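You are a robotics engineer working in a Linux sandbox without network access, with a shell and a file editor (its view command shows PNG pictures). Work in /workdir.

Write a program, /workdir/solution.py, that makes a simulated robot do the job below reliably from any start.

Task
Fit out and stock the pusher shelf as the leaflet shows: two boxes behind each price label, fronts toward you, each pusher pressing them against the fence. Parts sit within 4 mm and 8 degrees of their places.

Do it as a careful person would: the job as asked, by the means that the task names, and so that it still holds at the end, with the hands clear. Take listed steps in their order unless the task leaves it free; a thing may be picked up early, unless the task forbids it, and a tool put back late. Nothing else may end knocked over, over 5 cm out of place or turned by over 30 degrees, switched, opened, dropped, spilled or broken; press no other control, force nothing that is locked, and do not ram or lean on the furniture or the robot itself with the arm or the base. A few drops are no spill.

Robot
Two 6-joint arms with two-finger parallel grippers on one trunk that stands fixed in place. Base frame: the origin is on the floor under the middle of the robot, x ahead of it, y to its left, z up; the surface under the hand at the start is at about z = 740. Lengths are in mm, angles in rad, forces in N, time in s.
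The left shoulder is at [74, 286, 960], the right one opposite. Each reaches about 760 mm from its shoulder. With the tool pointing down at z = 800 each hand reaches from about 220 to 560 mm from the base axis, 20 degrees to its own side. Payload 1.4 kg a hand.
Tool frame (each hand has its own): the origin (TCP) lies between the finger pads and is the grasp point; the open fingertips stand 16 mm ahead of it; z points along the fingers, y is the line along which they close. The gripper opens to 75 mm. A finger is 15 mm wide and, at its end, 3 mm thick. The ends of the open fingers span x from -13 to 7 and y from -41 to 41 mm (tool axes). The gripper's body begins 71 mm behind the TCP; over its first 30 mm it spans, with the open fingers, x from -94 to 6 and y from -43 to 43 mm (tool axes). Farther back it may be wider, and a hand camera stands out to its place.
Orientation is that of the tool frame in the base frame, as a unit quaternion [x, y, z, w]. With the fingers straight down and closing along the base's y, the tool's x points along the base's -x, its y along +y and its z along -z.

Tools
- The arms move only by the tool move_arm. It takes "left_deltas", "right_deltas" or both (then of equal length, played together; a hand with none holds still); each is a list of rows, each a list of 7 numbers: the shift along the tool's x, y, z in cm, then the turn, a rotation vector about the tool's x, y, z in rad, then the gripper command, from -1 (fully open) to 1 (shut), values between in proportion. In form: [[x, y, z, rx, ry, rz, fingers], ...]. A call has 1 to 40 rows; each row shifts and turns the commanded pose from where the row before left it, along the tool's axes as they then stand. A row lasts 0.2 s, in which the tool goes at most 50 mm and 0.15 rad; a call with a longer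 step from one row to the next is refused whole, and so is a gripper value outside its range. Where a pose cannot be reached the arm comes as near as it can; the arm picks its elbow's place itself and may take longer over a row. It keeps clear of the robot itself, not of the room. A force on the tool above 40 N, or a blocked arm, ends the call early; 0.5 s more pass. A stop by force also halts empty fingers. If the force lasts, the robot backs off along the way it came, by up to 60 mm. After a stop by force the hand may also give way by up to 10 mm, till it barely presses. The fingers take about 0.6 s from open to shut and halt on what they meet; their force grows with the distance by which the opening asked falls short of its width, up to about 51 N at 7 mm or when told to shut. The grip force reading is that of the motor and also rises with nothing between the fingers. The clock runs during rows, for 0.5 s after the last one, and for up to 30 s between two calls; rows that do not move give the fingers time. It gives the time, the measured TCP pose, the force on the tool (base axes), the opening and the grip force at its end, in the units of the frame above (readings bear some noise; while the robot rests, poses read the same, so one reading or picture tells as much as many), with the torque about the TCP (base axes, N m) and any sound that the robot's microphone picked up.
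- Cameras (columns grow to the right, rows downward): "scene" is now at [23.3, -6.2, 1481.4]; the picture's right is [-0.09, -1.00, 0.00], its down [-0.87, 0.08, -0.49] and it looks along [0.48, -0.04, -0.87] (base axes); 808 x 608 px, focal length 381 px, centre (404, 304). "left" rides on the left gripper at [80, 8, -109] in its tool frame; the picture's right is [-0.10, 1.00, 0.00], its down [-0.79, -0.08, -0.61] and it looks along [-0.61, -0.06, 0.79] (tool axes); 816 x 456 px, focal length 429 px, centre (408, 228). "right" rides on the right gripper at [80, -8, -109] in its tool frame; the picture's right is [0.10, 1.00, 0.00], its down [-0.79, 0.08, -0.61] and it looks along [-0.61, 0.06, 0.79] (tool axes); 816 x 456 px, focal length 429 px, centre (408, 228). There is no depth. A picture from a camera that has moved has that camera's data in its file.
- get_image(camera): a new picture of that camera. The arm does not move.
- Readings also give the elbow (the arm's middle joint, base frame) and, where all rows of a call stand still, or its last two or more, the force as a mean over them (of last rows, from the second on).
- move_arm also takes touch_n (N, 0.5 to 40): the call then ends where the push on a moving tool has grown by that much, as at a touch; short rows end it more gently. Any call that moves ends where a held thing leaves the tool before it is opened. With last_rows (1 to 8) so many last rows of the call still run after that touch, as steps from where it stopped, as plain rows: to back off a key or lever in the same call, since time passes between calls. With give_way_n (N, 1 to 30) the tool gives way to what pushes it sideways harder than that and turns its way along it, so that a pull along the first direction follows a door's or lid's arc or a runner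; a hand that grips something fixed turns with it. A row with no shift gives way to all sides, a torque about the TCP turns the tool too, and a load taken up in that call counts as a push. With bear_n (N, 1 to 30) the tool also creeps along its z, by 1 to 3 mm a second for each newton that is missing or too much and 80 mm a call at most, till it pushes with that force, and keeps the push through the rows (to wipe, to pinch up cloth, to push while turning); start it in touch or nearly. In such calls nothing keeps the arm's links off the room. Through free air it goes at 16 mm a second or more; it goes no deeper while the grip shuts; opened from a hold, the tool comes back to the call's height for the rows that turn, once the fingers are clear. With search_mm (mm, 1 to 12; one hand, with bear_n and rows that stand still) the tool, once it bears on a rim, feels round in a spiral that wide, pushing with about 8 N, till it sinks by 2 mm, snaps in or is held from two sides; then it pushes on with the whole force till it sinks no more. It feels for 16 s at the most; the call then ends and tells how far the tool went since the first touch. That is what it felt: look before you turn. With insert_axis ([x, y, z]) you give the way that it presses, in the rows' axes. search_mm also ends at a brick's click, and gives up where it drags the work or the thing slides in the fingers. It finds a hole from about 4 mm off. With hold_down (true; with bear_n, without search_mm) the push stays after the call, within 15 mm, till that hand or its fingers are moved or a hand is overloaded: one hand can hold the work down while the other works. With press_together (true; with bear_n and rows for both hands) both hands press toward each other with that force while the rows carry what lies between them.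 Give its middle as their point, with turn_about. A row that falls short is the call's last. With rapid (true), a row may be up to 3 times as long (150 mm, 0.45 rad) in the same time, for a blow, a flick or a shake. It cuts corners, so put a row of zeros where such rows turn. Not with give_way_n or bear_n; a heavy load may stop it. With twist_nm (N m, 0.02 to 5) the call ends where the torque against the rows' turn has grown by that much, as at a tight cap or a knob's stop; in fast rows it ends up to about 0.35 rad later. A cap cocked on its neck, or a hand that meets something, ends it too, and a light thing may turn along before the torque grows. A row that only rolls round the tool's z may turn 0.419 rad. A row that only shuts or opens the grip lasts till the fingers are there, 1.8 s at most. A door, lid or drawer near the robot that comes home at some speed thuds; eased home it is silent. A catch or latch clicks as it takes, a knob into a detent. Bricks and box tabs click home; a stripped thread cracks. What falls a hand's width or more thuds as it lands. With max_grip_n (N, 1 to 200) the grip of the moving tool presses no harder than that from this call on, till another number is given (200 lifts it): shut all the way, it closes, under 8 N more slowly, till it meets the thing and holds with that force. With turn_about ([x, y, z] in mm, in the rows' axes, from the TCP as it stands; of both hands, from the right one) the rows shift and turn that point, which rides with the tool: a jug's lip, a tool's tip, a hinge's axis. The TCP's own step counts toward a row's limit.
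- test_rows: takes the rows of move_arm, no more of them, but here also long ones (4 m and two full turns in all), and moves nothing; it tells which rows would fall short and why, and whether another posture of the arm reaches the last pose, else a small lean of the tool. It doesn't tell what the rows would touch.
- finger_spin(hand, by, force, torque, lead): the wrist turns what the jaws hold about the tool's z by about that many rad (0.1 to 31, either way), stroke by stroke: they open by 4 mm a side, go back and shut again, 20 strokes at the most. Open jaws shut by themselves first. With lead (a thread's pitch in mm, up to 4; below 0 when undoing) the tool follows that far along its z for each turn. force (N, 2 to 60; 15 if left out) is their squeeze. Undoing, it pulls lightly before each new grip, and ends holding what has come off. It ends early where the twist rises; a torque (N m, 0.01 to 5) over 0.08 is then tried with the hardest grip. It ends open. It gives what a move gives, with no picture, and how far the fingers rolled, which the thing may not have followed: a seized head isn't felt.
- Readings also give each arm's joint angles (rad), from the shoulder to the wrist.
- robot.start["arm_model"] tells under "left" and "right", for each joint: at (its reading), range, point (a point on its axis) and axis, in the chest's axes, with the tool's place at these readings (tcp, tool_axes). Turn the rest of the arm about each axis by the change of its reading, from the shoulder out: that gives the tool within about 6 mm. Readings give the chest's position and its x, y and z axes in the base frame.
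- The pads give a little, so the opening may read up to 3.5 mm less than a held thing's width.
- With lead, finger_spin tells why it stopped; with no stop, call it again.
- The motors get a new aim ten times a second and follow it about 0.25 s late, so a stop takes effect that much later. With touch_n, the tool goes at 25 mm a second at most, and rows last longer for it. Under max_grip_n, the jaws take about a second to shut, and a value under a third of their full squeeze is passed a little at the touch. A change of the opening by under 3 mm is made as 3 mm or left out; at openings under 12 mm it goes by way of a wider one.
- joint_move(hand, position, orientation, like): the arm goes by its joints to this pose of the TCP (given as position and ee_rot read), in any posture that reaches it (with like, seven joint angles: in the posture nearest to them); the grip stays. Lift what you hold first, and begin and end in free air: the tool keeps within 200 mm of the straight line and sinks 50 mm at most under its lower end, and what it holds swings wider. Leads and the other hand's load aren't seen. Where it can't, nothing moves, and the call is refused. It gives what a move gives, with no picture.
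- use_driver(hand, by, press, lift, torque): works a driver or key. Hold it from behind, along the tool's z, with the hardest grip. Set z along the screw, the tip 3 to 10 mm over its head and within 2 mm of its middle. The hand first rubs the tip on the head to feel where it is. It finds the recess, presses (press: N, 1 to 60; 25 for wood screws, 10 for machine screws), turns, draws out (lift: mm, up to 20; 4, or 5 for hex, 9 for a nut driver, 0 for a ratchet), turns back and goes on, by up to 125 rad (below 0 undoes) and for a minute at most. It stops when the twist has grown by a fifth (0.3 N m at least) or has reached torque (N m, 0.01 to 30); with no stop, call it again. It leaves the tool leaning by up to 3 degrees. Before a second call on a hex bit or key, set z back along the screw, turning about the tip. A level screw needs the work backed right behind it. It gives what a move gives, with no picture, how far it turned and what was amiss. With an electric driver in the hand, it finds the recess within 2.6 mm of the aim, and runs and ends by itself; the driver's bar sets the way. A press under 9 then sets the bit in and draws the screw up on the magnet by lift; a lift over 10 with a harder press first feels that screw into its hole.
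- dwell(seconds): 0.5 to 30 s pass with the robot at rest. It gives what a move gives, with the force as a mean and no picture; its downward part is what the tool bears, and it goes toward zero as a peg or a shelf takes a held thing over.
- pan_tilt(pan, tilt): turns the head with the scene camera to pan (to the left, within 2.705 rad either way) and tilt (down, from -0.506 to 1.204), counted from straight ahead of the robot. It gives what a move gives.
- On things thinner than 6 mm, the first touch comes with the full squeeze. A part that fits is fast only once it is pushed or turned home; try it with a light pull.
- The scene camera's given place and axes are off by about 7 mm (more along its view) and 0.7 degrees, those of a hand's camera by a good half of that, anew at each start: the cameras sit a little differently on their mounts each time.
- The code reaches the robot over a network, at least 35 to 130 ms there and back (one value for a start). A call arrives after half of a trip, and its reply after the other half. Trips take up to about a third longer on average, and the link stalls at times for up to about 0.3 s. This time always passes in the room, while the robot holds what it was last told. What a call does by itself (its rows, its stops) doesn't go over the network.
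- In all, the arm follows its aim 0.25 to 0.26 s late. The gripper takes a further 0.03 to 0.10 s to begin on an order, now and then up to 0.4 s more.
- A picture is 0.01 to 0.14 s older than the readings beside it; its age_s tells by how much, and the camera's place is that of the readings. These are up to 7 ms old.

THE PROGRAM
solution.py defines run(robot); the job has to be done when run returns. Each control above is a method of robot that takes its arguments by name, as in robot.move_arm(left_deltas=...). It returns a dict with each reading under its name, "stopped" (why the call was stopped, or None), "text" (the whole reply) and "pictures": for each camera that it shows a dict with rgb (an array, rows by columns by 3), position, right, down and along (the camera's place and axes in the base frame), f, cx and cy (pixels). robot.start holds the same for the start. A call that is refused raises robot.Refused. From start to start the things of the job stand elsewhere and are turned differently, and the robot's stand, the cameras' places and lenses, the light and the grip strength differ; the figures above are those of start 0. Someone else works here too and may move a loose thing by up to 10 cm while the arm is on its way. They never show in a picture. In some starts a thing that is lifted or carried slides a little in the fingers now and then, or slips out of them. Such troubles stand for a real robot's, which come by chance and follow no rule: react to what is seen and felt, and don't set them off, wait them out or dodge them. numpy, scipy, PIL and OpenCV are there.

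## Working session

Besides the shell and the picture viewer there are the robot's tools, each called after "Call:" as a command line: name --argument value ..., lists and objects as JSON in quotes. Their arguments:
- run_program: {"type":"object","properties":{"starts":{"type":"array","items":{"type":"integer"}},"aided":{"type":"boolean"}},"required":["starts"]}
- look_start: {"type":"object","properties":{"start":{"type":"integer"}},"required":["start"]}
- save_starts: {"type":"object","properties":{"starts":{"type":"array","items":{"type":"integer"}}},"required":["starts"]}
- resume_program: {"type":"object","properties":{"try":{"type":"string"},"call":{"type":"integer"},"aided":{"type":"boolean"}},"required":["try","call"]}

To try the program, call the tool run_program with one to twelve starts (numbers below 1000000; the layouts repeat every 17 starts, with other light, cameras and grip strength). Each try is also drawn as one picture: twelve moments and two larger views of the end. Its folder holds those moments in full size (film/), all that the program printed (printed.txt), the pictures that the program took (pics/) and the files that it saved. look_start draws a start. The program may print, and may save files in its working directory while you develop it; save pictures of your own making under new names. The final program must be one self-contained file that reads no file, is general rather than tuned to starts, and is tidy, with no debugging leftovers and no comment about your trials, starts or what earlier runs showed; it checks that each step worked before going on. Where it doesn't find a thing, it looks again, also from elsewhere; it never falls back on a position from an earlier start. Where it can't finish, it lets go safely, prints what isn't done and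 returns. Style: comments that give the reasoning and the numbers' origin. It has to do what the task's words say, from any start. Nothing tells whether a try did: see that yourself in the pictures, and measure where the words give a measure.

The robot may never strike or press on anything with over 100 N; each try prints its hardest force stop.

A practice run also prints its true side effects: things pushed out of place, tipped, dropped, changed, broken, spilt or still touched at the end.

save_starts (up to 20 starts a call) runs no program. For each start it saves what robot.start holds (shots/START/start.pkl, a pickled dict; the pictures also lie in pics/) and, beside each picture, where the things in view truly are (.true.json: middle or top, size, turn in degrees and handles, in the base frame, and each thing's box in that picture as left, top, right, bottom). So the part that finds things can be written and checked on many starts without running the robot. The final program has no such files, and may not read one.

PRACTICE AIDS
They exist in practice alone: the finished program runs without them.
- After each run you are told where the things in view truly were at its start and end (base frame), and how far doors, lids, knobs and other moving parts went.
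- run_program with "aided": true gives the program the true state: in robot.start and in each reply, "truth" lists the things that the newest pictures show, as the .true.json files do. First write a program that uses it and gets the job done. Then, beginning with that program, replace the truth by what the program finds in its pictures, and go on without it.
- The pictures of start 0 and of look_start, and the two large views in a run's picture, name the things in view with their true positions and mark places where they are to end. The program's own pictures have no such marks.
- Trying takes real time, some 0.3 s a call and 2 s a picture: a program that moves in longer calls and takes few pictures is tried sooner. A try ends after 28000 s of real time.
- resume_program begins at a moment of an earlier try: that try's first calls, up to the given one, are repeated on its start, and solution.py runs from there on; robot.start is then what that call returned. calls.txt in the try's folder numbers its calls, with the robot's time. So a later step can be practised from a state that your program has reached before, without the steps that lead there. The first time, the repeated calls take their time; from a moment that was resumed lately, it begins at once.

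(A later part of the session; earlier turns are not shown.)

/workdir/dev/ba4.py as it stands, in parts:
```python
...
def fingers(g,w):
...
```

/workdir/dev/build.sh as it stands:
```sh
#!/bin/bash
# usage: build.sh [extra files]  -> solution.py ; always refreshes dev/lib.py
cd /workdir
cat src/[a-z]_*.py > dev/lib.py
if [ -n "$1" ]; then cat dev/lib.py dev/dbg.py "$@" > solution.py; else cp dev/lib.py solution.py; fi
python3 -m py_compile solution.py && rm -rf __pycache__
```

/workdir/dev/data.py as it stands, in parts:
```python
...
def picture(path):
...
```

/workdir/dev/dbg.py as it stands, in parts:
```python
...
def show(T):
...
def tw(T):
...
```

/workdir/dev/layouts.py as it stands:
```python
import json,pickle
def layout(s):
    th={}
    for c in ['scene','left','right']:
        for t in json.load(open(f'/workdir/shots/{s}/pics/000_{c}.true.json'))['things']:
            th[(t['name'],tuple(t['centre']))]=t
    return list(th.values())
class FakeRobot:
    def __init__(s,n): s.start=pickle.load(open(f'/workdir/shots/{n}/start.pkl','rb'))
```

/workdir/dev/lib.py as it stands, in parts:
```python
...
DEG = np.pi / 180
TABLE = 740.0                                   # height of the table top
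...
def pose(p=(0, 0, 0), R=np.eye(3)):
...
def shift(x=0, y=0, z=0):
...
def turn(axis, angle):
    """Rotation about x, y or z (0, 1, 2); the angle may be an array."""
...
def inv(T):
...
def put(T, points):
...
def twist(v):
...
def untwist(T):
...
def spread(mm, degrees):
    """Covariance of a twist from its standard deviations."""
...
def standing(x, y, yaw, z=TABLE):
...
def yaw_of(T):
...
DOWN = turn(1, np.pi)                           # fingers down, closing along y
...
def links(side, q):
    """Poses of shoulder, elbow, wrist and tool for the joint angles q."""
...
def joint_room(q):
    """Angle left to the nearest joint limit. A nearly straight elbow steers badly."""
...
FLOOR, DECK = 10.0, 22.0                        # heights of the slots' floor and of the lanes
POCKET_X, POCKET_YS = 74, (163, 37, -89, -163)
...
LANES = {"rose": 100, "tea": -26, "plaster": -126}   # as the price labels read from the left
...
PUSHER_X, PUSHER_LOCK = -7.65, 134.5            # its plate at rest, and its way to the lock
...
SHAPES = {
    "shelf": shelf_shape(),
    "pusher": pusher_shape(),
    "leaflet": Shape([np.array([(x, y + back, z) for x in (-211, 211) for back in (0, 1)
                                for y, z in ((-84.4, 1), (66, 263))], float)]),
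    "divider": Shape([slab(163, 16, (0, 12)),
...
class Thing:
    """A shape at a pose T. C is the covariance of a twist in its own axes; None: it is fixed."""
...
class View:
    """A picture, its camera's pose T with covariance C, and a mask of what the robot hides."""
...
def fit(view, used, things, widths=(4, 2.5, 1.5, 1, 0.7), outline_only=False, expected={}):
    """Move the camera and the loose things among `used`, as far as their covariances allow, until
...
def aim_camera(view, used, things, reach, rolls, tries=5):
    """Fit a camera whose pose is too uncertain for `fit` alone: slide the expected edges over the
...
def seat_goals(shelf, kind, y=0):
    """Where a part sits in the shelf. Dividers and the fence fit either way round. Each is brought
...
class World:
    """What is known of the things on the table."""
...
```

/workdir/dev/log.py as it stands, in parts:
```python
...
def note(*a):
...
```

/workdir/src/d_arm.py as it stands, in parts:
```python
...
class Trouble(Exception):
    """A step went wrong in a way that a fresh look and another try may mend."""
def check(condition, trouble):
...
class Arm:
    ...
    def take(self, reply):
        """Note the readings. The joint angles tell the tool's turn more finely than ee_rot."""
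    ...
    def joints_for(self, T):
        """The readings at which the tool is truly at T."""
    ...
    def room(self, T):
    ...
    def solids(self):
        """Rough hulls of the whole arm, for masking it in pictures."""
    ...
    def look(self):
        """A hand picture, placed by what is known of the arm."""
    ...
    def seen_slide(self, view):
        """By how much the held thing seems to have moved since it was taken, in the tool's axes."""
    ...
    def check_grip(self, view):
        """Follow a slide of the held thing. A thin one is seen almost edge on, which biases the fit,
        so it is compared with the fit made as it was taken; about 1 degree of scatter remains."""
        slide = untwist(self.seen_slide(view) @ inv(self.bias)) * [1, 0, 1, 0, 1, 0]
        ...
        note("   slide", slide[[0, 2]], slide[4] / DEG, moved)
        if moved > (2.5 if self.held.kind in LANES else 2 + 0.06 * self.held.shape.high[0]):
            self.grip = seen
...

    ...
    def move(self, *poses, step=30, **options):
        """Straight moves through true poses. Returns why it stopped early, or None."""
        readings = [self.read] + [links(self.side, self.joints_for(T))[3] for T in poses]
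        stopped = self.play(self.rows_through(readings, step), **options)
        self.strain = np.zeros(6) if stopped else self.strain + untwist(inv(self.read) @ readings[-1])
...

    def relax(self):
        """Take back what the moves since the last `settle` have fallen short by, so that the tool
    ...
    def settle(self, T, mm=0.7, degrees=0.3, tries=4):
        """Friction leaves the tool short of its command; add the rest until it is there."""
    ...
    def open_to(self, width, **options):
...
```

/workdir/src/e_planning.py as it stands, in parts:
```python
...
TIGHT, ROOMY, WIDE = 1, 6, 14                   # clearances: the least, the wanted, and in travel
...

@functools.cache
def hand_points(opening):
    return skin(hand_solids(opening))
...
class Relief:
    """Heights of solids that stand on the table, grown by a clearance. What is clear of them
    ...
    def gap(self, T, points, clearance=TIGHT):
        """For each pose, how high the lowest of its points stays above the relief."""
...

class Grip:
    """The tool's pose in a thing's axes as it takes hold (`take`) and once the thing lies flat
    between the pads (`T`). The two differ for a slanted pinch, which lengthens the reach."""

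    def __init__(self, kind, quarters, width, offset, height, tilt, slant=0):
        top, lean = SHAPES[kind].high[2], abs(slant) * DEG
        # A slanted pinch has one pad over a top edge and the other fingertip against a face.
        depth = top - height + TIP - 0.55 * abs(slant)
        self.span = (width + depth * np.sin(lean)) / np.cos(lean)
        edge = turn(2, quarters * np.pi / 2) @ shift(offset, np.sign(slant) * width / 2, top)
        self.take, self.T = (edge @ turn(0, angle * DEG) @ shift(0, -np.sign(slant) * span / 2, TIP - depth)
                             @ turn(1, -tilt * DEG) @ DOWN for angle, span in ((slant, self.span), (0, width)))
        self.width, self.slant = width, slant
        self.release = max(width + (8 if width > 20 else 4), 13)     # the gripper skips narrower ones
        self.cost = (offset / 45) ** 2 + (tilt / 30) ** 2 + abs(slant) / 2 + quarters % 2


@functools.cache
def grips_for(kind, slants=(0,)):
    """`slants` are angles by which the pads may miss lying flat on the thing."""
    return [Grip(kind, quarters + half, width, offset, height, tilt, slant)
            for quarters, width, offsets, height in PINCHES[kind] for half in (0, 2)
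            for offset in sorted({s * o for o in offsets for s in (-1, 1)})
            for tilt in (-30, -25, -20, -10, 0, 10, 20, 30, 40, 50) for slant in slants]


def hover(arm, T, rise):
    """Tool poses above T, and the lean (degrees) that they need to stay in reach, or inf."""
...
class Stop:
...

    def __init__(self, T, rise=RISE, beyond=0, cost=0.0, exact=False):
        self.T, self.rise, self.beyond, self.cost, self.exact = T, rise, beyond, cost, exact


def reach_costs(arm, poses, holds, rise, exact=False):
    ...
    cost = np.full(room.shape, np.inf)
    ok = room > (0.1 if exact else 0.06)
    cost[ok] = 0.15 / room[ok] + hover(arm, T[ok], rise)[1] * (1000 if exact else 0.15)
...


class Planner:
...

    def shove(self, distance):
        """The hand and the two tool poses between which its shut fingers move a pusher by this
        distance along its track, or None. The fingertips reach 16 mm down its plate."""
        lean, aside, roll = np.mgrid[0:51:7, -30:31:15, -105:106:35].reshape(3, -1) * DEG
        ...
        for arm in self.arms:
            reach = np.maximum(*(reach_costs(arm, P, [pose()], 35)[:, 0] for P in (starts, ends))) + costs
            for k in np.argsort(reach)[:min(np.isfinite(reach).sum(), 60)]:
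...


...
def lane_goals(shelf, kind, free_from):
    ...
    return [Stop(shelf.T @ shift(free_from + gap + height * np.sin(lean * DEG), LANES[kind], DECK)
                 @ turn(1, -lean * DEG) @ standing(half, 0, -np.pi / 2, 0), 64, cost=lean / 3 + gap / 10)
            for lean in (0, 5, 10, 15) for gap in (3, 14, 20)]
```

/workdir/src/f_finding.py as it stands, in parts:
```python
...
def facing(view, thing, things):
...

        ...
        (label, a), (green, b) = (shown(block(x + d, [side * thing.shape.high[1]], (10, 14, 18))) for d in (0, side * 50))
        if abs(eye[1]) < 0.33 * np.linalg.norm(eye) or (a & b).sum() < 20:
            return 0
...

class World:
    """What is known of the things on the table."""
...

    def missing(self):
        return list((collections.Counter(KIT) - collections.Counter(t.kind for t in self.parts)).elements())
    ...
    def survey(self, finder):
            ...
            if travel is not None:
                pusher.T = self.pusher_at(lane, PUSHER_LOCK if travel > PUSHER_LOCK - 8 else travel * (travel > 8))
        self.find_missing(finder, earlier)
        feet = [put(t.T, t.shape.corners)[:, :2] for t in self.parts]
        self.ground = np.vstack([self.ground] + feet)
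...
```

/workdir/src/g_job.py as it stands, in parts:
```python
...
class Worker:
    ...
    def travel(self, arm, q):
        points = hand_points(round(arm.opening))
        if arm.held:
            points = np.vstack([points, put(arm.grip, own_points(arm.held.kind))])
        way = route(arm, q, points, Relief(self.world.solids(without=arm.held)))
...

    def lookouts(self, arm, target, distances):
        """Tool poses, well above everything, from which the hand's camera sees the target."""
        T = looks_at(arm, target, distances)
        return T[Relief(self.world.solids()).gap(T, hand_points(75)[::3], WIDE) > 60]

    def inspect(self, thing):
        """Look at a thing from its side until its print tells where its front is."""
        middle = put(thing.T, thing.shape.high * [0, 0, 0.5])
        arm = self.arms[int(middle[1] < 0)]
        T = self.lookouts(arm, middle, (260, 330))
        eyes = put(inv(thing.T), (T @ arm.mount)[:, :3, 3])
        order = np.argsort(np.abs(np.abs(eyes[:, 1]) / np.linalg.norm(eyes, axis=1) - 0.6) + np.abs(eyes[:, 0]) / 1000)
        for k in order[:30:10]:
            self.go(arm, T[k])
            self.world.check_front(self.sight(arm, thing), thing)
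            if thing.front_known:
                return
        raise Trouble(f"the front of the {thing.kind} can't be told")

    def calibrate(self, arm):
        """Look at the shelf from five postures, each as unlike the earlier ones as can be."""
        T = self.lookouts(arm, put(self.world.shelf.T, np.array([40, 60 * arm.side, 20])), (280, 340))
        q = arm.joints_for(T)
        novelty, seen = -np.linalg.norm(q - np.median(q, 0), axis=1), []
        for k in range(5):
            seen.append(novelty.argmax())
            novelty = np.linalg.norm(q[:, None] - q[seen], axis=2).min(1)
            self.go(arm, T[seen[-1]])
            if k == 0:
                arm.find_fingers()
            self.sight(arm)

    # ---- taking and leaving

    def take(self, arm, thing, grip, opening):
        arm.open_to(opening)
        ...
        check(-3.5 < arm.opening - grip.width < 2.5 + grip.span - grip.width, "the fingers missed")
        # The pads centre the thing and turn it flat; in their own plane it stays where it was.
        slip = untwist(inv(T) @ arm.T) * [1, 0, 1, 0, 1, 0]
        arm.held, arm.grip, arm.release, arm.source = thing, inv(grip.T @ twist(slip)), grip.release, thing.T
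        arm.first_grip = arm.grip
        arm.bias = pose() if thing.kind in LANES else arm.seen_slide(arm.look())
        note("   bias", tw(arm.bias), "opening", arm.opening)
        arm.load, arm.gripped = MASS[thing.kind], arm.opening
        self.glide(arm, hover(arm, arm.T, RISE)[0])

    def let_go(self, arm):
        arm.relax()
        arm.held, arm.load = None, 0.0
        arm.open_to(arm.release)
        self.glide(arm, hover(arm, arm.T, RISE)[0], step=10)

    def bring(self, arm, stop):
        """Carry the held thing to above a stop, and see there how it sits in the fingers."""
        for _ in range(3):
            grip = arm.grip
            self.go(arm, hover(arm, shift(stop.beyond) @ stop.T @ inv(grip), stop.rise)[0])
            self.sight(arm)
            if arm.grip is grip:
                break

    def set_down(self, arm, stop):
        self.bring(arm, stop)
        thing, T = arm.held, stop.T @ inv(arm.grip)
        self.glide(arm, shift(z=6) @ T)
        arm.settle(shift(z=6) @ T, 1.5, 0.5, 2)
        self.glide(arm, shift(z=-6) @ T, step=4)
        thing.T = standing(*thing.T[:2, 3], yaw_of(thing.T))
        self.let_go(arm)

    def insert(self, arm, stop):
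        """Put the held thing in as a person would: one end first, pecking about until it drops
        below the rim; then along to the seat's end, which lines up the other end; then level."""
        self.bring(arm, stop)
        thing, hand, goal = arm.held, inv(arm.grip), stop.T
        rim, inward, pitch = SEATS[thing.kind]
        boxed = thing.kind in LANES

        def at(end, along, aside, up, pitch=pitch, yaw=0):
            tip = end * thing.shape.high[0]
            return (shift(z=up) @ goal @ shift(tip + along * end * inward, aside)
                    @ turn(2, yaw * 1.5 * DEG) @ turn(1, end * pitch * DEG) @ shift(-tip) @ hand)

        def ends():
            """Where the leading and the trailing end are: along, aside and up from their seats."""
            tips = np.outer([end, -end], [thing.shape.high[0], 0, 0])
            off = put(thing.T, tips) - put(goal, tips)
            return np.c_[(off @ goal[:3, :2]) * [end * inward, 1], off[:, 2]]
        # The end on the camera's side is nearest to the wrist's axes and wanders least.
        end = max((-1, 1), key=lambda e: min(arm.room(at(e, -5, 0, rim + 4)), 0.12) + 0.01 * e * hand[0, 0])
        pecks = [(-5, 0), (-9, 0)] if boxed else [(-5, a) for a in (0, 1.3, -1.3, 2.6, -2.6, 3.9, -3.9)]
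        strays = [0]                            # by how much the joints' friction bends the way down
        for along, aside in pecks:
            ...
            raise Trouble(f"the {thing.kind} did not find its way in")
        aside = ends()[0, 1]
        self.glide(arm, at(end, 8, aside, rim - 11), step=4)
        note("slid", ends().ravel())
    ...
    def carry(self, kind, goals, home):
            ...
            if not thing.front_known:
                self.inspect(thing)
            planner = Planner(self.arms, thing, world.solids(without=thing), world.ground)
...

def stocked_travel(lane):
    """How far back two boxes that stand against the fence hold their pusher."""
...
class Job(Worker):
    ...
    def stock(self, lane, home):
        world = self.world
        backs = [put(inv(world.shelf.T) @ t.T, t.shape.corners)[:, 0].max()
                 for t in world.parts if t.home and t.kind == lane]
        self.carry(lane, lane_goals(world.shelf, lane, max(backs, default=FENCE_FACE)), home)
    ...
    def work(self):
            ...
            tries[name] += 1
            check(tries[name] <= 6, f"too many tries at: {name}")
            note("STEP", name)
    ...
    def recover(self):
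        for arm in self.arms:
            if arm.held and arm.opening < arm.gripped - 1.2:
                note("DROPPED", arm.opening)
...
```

View /tmp/a.png

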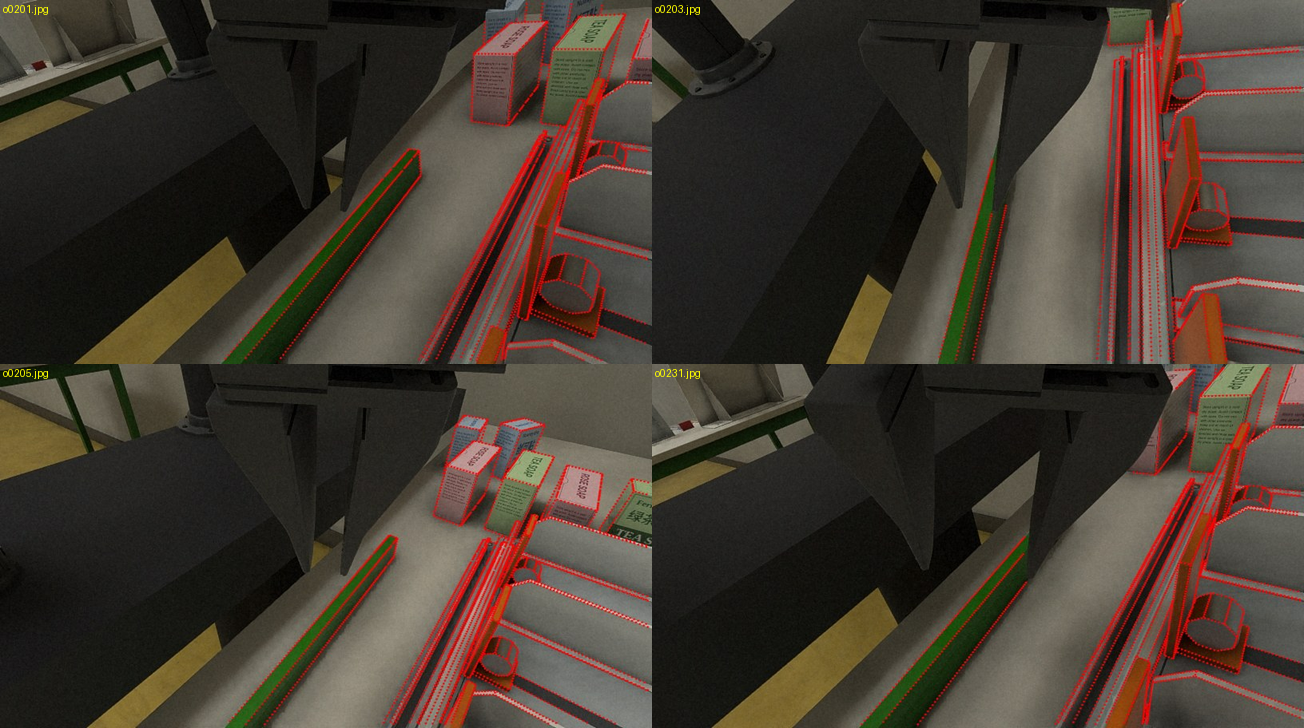

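```bash
cd /workdir; cat >> dev/data.py <<'EOF'
def load_world(path):
    d=pickle.load(open(path,'rb')); w=World.__new__(World)
    w.shelf,w.leaflet,w.ground=Thing('shelf',d['shelf']),Thing('leaflet',d['leaflet']),d['ground']
    w.pushers={k:Thing('pusher',T) for k,T in d['pushers'].items()}; w.parts=[]
    for kind,T,home,fk in d['parts']:
        t=Thing(kind,T); t.home,t.front_known=home,fk; w.parts.append(t)
    return w,d
def surveys(run):
    """(call, state file, picture file) of each survey of a run"""
    return [(int(s[-8:-4]),s,p) for s,p in zip(sorted(glob.glob(run+'/s0*.pkl')),sorted(glob.glob(run+'/pics/*_scene.png'))[1:])]
EOF
cat > dev/seat0.py <<'EOF'
exec(open('/workdir/dev/data.py').read())
for run in sorted(glob.glob('/workdir/runs/019*')):
    seen=set()
    for call,s,p in surveys(run):
        w,d=load_world(s)
        new=[t for t in w.parts if t.home and t.home not in seen and t.kind in('divider','fence','strip')]
        if not new: continue
        view=View(picture(p)); aim_camera(view,[w.shelf,w.leaflet],w.things,12,[0],2); fit(view,[w.shelf],w.things); cam=view.T,view.C
        for t in new:
            seen.add(t.home); half=t.shape.high[0]
            y=POCKET_YS[int(t.home[-1])-1] if t.kind=='divider' else 0
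            seat=seat_goals(w.shelf,t.kind,y)[0].T; out=[]
            for a,b in ((0,0),(12,0),(0,12),(12,12)):
                t.T=seat@shift(z=(a+b)/2)@turn(1,(a-b)/(2*half)); t.C=spread((1.5,0.7,0.5),(0.5,0.2,0.3)); view.T,view.C=cam
                m,c=fit(view,[t],w.things,(1.2,0.7)); out.append(m[0])
            print(run[-2:],t.home,round(seat[1,3]),np.round(out,2),'margin',round(out[0]-max(out[1:]),2))
EOF
OMP_NUM_THREADS=1 python3 dev/seat0.py
```

```text
17 divider 1 124 [0.7  0.59 0.65 0.57] margin 0.05
17 divider 2 -2 [0.6  0.6  0.71 0.58] margin -0.11
17 divider 3 -128 [0.71 0.67 0.68 0.64] margin 0.03
17 divider 4 -202 [0.72 0.64 0.59 0.47] margin 0.08
17 fence -39 [0.76 0.53 0.5  0.55] margin 0.22
17 price strip -39 [0.67 0.43 0.46 0.54] margin 0.13
18 divider 1 265 [0.64 0.46 0.49 0.47] margin 0.15
18 divider 2 139 [0.68 0.57 0.63 0.5 ] margin 0.05
18 divider 3 13 [0.74 0.73 0.73 0.71] margin 0.02
18 divider 4 -61 [0.64 0.66 0.64 0.63] margin -0.02
18 fence 101 [0.71 0.44 0.47 0.39] margin 0.23
18 price strip 101 [0.61 0.36 0.36 0.5 ] margin 0.11
19 divider 1 211 [0.72 0.5  0.54 0.54] margin 0.18
19 divider 2 85 [0.7  0.67 0.69 0.66] margin 0.01
19 divider 3 -41 [0.64 0.65 0.64 0.65] margin -0.02
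19 divider 4 -115 [0.74 0.68 0.68 0.65] margin 0.05
19 fence 49 [0.75 0.5  0.54 0.42] margin 0.21
19 price strip 49 [0.64 0.46 0.45 0.33] margin 0.18
21 divider 1 161 [0.7  0.55 0.59 0.52] margin 0.11
21 divider 2 35 [0.63 0.65 0.66 0.65] margin -0.03
21 divider 3 -91 [0.64 0.63 0.64 0.65] margin -0.01
21 divider 4 -165 [0.7  0.65 0.63 0.64] margin 0.05
21 fence -2 [0.52 0.31 0.26 0.36] margin 0.16
25 divider 1 109 [0.71 0.65 0.65 0.61] margin 0.06
25 divider 2 -17 [0.69 0.7  0.7  0.68] margin -0.01
25 divider 3 -143 [0.66 0.61 0.61 0.51] margin 0.05
25 divider 4 -217 [0.69 0.58 0.58 0.45] margin 0.11
25 fence -55 [0.52 0.47 0.74 0.53] margin -0.22
25 price strip -55 [0.56 0.4  0.45 0.34] margin 0.1
30 divider 1 110 [0.64 0.61 0.6  0.6 ] margin 0.03
30 divider 2 -16 [0.68 0.68 0.67 0.67] margin 0.0
30 divider 3 -142 [0.64 0.57 0.59 0.49] margin 0.05
30 divider 4 -216 [0.67 0.57 0.52 0.44] margin 0.09
30 fence -54 [0.71 0.5  0.49 0.48] margin 0.21
30 price strip -55 [0.46 0.38 0.42 0.28] margin 0.04
```

```bash
cd /workdir; dev/bak.sh r019; python3 - <<'EOF'
p='src/d_arm.py'; s=open(p).read()
s=s.replace('''        readings = [self.read] + [links(self.side, self.joints_for(T))[3] for T in poses]
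        stopped''','''        q = self.joints_for(np.array(poses))
        check(joint_room(q).min() > -0.02, "the way leads out of reach")
        readings = [self.read, *links(self.side, q)[3]]
        stopped''')
s=s.replace('''        if moved > (2.5 if self.held.kind in LANES else 2 + 0.06 * self.held.shape.high[0]):''','''        if moved > 2 + 0.06 * self.held.shape.high[0]:''')
s=s.replace('''A thin one is seen almost edge on, which biases the fit,
        so it''','''It is seen almost edge on, which biases the fit,
        so it''')
open(p,'w').write(s)

p='src/e_planning.py'; s=open(p).read()
a=s.index("class Grip:"); b=s.index("@functools.cache\ndef grips_for")
s=s[:a]+'''class Grip:
    """The tool's pose in a thing's axes as it takes hold (`take`) and once the thing lies flat
    between the pads (`T`). The two differ for a slanted pinch, which lengthens the reach: it has
    one pad over a top edge and the other fingertip against a face."""

    def __init__(self, kind, quarters, width, offset, height, tilt, slant=0):
        top = SHAPES[kind].high[2]
        self.width, self.tilt, self.slant, self.depth = width, tilt, slant, top - height + TIP - 0.55 * abs(slant)
        self.edge = turn(2, quarters * np.pi / 2) @ shift(offset, np.sign(slant) * width / 2, top)
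        self.take, self.T, self.span = self.pose_at(slant), self.pose_at(0), self.span_at(slant)
        self.release = max(width + (8 if width > 20 else 4), 13)     # the gripper skips narrower ones
        self.cost = (offset / 45) ** 2 + (tilt / 30) ** 2 + abs(slant) / 2 + quarters % 2

    def span_at(self, slant):
        return (self.width + self.depth * np.sin(np.abs(slant) * DEG)) / np.cos(slant * DEG)

    def pose_at(self, slant):
        return (self.edge @ turn(0, slant * DEG) @ shift(0, -np.sign(self.slant) * self.span_at(slant) / 2, TIP - self.depth)
                @ turn(1, -self.tilt * DEG) @ DOWN)

    def held_at(self, opening):
        """The tool's pose on the thing; the opening tells how much of a slant is left."""
        slants = np.linspace(0, self.slant, 36)
        return self.pose_at(slants[np.abs(self.span_at(slants) - opening).argmin()])


'''+s[b:]
s=s.replace('''    def __init__(self, T, rise=RISE, beyond=0, cost=0.0, exact=False):
        self.T, self.rise, self.beyond, self.cost, self.exact = T, rise, beyond, cost, exact''','''    def __init__(self, T, rise=RISE, beyond=0, cost=0.0, exact=False):
        self.T, self.rise, self.beyond, self.cost, self.exact = T, rise, beyond, cost, exact''')
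s=s.replace('''    ok = room > (0.1 if exact else 0.06)''','''    ok = room > 0.06''')
s=s.replace("0), 64, cost=lean / 3 + gap / 10)","0), 64, 0, lean / 3 + gap / 10, True)")
s=s.replace('''    def shove(self, distance):
        """The hand and the two tool poses between which its shut fingers move a pusher by this
        distance along its track, or None. The fingertips reach 16 mm down its plate."""''','''    def shove(self, distance, overrun):
        """The hand and the two tool poses between which its shut fingers move a pusher by this
        distance along its track, or None. The fingertips reach 16 mm down its plate. The soft arm
        has to be sent beyond the mark, and springs on by up to `overrun` when the pusher gives."""''')
s=s.replace('''            reach = np.maximum(*(reach_costs(arm, P, [pose()], 35)[:, 0] for P in (starts, ends))) + costs''','''            reach = costs + np.maximum(*(reach_costs(arm, P, [pose()], 35)[:, 0] for P in (starts, shift(overrun) @ ends)))''')
open(p,'w').write(s)

p='src/f_finding.py'; s=open(p).read()
s=s.replace('''        if abs(eye[1]) < 0.33 * np.linalg.norm(eye) or (a & b).sum() < 20:''','''        if view.f * thing.shape.high[2] * abs(eye[1]) / (eye @ eye) < 4.5 or (a & b).sum() < 20:      # pixels high''')
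s=s.replace('''class World:''','''def seating(view, thing, things, rim):
    """1 if a part sits in the seat that its pose gives, -1 if an end is still up on the rim (the
    pose then follows it), 0 if this picture can't tell."""
    seat, camera, results = thing.T, (view.T, view.C), []
    for a, b in itertools.product((0, rim), repeat=2):
        view.T, view.C = camera
        thing.T = seat @ shift(z=(a + b) / 2) @ turn(1, (a - b) / (2 * thing.shape.high[0]))
        thing.C = spread((2, 0.7, 0.7), (1, 0.2, 0.3))
        match, count = fit(view, [thing], things, (2, 1.2, 0.7))
        results.append((match[0] * (count[0] > 60), thing.T))
    view.T, view.C = camera
    seated, raised = results[0], max(results[1:], key=lambda r: r[0])
    note("   seating", np.array([r[0] for r in results]))
    sure = abs(seated[0] - raised[0]) > 0.08 and max(seated[0], raised[0]) > 0.45
    thing.T = raised[1] if sure and raised[0] > seated[0] else seat
    return np.sign(seated[0] - raised[0]) * sure


class World:''')
s=s.replace('''                pusher.T = self.pusher_at(lane, PUSHER_LOCK if travel > PUSHER_LOCK - 8 else travel * (travel > 8))
''','''                pusher.T = self.pusher_at(lane, PUSHER_LOCK if travel > PUSHER_LOCK - 8 else travel * (travel > 8))
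            self.close_up(lane)
''')
s=s.replace('''    def missing(self):''','''    def boxes_in(self, lane):
        """The boxes that stand in a lane, from the back to the front."""
        return sorted((t for t in self.parts if t.home and t.kind == lane), key=lambda t: -t.T[0, 3])

    def close_up(self, lane):
        """Move a lane's boxes as far forward as its pusher must have pushed them."""
        limit = PUSHER_X + self.travel(lane) + SHAPES["pusher"].low[0]
        for box in self.boxes_in(lane):
            x, y = (inv(self.shelf.T) @ box.T)[:2, 3]
            if x > limit - box.shape.high[1]:
                x = limit - box.shape.high[1]
                box.T = self.shelf.T @ standing(x, y, -np.pi / 2, DECK)
            limit = x - box.shape.high[1]

    def missing(self):''')
open(p,'w').write(s)

p='src/g_job.py'; s=open(p).read()
a=s.index("    def lookouts"); b=s.index("    def calibrate")
s=s[:a]+'''    def lookouts(self, arm, target, distances):
        """Tool poses, well above everything and within the table's width (there are walls beyond),
        from which the hand's camera sees the target."""
        T = looks_at(arm, target, distances)
        T = T[self.world.within(T[:, :3, 3], -400, 400, 560)]
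        return T[Relief(self.world.solids()).gap(T, hand_points(75)[::3], WIDE) > 60]

    def side_views(self, arm, thing):
        """Hand pictures of a thing, one after another, from about 35 degrees beside it."""
        T = self.lookouts(arm, put(thing.T, thing.shape.high * [0, 0, 0.5]), (260, 330))
        eyes = put(inv(thing.T), (T @ arm.mount)[:, :3, 3])
        costs = np.abs(np.abs(eyes[:, 1]) / np.linalg.norm(eyes, axis=1) - 0.6) + np.abs(eyes[:, 0]) / 1000
        costs += np.linalg.norm(arm.joints_for(T) - arm.q, axis=1) / 20
        for _ in range(min(len(T), 3)):
            k = costs.argmin()
            costs += np.linalg.norm(eyes - eyes[k], axis=1) < 120
            self.go(arm, T[k])
            yield self.sight(arm, None if thing.home else thing)

    def find_front(self, thing):
        for view in self.side_views(self.arms[int(thing.T[1, 3] < 0)], thing):
            self.world.check_front(view, thing)
            if thing.front_known:
                return
        raise Trouble(f"the front of the {thing.kind} can't be told")

    def seated(self, arm, thing, seat):
        """Whether a part that has just been let go sits in its seat."""
        for view in self.side_views(arm, thing):
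            thing.T = seat
            if verdict := seating(view, thing, self.world.things, SEATS[thing.kind][0]):
                return verdict > 0
        raise Trouble(f"the {thing.kind} is not to be seen in its seat")

'''+s[b:]
s=s.replace("self.inspect(thing)","self.find_front(thing)")
a=s.index("        # The pads centre"); b=s.index("    def let_go")
s=s[:a]+'''        # The pads centre the thing and turn it flat; in their own plane it stays where it was.
        short = twist(untwist(inv(T) @ arm.T) * [1, 0, 1, 0, 1, 0])
        arm.held, arm.release, arm.gripped = thing, grip.release, arm.opening
        arm.first_grip = arm.grip = inv(grip.T @ short)
        arm.bias = pose() if grip.slant else arm.seen_slide(arm.look())
        note("   bias", tw(arm.bias), "opening", arm.opening)
        arm.load = MASS[thing.kind]
        self.glide(arm, hover(arm, arm.T, RISE)[0])
        arm.first_grip = arm.grip = inv(grip.held_at(arm.opening) @ short)

'''+s[b:]
a=s.index("        aside = ends()[0, 1]\n"); b=s.index("def stocked_travel")
s=s[:a]+'''        arm.relax()
        if boxed:
            # A lane is 5 mm wider than its box, and its dividers lean if pushed: go down its middle.
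            self.glide(arm, at(end, 1, 0, rim - 12), at(end, 0, 0, rim - 18, 0), step=3)
            note("levelled", ends().ravel())
            self.glide(arm, at(end, 0, 0, 10, 0), step=8)
            arm.settle(at(end, 0, 0, 7, 0), 1, 0.5, 2)
            along, aside = 0, 0
            self.glide(arm, at(end, along, aside, -4, 0), step=4)
        else:
            _, aside, up = ends()[0]
            self.glide(arm, at(end, 10, aside, up + 2), step=4)
            note("slid", ends().ravel())
            check(ends()[0, 0] < 6, f"the {thing.kind} did not meet the end of its seat")
            along = ends()[0, 0] + 3
            self.glide(arm, at(end, along, aside, -2, 0), step=2)
        note("down", ends().ravel())
        # If the other end has caught on the rim, work it in: along, to and fro sideways, and down.
        for _ in range(2):
            if ends()[:, 2].max() > 3.5:
                self.glide(arm, *(at(end, along, aside, -3, 0, yaw) for yaw in (1, -1, 0)), step=2)
                note("pushed", ends().ravel())
        check(ends()[:, 2].max() < 5, f"the {thing.kind} did not go all the way down")

    def plan(self, things, goals):
        """The cheapest first carry toward a goal for any of these things: its planner, hand, grip and stop."""
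        world, plans = self.world, []
        for thing in things:
            if not thing.front_known:
                self.find_front(thing)
            planner = Planner(self.arms, thing, world.solids(without=thing), world.ground)
            if leg := planner.first_leg(goals, min([plan[0] for plan in plans], default=np.inf)):
                plans.append((leg[0], planner, *leg[1:]))
        check(plans, "none is within reach")
        return min(plans, key=lambda plan: plan[0])[1:]

    def carry(self, kind, goals, home):
        """Bring a loose thing of this kind to one of the goals, or at least a stage nearer."""
        things = [t for t in self.world.parts if t.kind == kind and not t.home]
        check(things, f"no {kind} in sight")
        for _ in range(3):
            planner, arm, grip, stop = self.plan(things, goals)
            thing = planner.thing
            note("leg", arm.name, kind, show(thing.T), show(grip.T), grip.slant, "goal" if stop in goals else "relay", show(stop.T))
            if not thing.home:
                arm.source = thing.T
            self.take(arm, thing, grip, planner.opening(arm, grip)[0])
            thing.home = None
            if stop not in goals:
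                return self.set_down(arm, stop)
            self.insert(arm, stop)
            self.let_go(arm)
            thing.home = home
            if kind in LANES:
                middle = put(thing.T, thing.shape.low * [0, 1, 0]) + thing.shape.high[1] * self.world.shelf.T[:3, 0]
                thing.T = standing(*middle[:2], yaw_of(stop.T), TABLE + DECK)
                note("placed", self.sight(arm, thing).found[thing], tw(inv(stop.T) @ thing.T))
                return
            thing.T = stop.T
            if self.seated(arm, thing, stop.T):
                return
            things = [thing]

    def shove(self, lane, distance, overrun):
        """Move a pusher by this distance with shut fingers."""
        world, pusher = self.world, self.world.pushers[lane]
        plan = Planner(self.arms, pusher, world.solids(without=pusher), world.ground).shove(distance, overrun)
        check(plan, "the pusher is out of reach")
        arm, start, mark = plan
        along = world.shelf.T[:3, 0] * np.sign(distance)
        arm.open_to(0)
        self.go(arm, hover(arm, start, 35)[0])
        self.sight(arm)
        self.glide(arm, start)
        arm.settle(start, 1.5, 1, 2)
        for _ in range(4):
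            self.glide(arm, mark, step=12)
            note("shove", arm.name, tw(inv(pose(mark[:3, 3])) @ pose(arm.T[:3, 3]))[:3], arm.force)
            if (mark - arm.T)[:3, 3] @ along < 2:
                break
        if distance > 0:
            arm.relax()
        pusher.T = world.pusher_at(lane, PUSHER_LOCK if distance > 0 else stocked_travel(lane))
        self.glide(arm, pose(-12 * along) @ arm.T, hover(arm, pose(-12 * along) @ arm.T, 35)[0])


'''+s[s.index("def stocked_travel"):]
s=s.replace('''        end = max((-1, 1), key=lambda e: min(arm.room(at(e, -5, 0, rim + 4)), 0.12) + 0.01 * e * hand[0, 0])
''','''        end = max((-1, 1), key=lambda e: min(arm.room(at(e, -5, 0, rim + 4)), 0.12) + 0.01 * e * hand[0, 0])
        note("   room", arm.room(at(end, -5, 0, rim + 4)), arm.room(at(end, 0, 0, 0, 0)))
''')
s=s.replace('''        backs = [put(inv(world.shelf.T) @ t.T, t.shape.corners)[:, 0].max()
                 for t in world.parts if t.home and t.kind == lane]''','''        backs = [put(inv(world.shelf.T) @ t.T, t.shape.corners)[:, 0].max() for t in world.boxes_in(lane)]''')
a=s.index("            if arm.held and arm.opening"); b=s.index("            if arm.held:\n                arm.relax()")
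s=s[:a]+'''            if arm.held and arm.opening < 0.3 * arm.gripped:
                note("DROPPED", arm.opening)
                arm.held, arm.load = None, 0.0
'''+s[b:]
s=s.replace("check(tries[name] <= 6","check(tries[name] <= 7")
open(p,'w').write(s)
EOF
dev/build.sh dev/log.py
```

```text
(no output)
```

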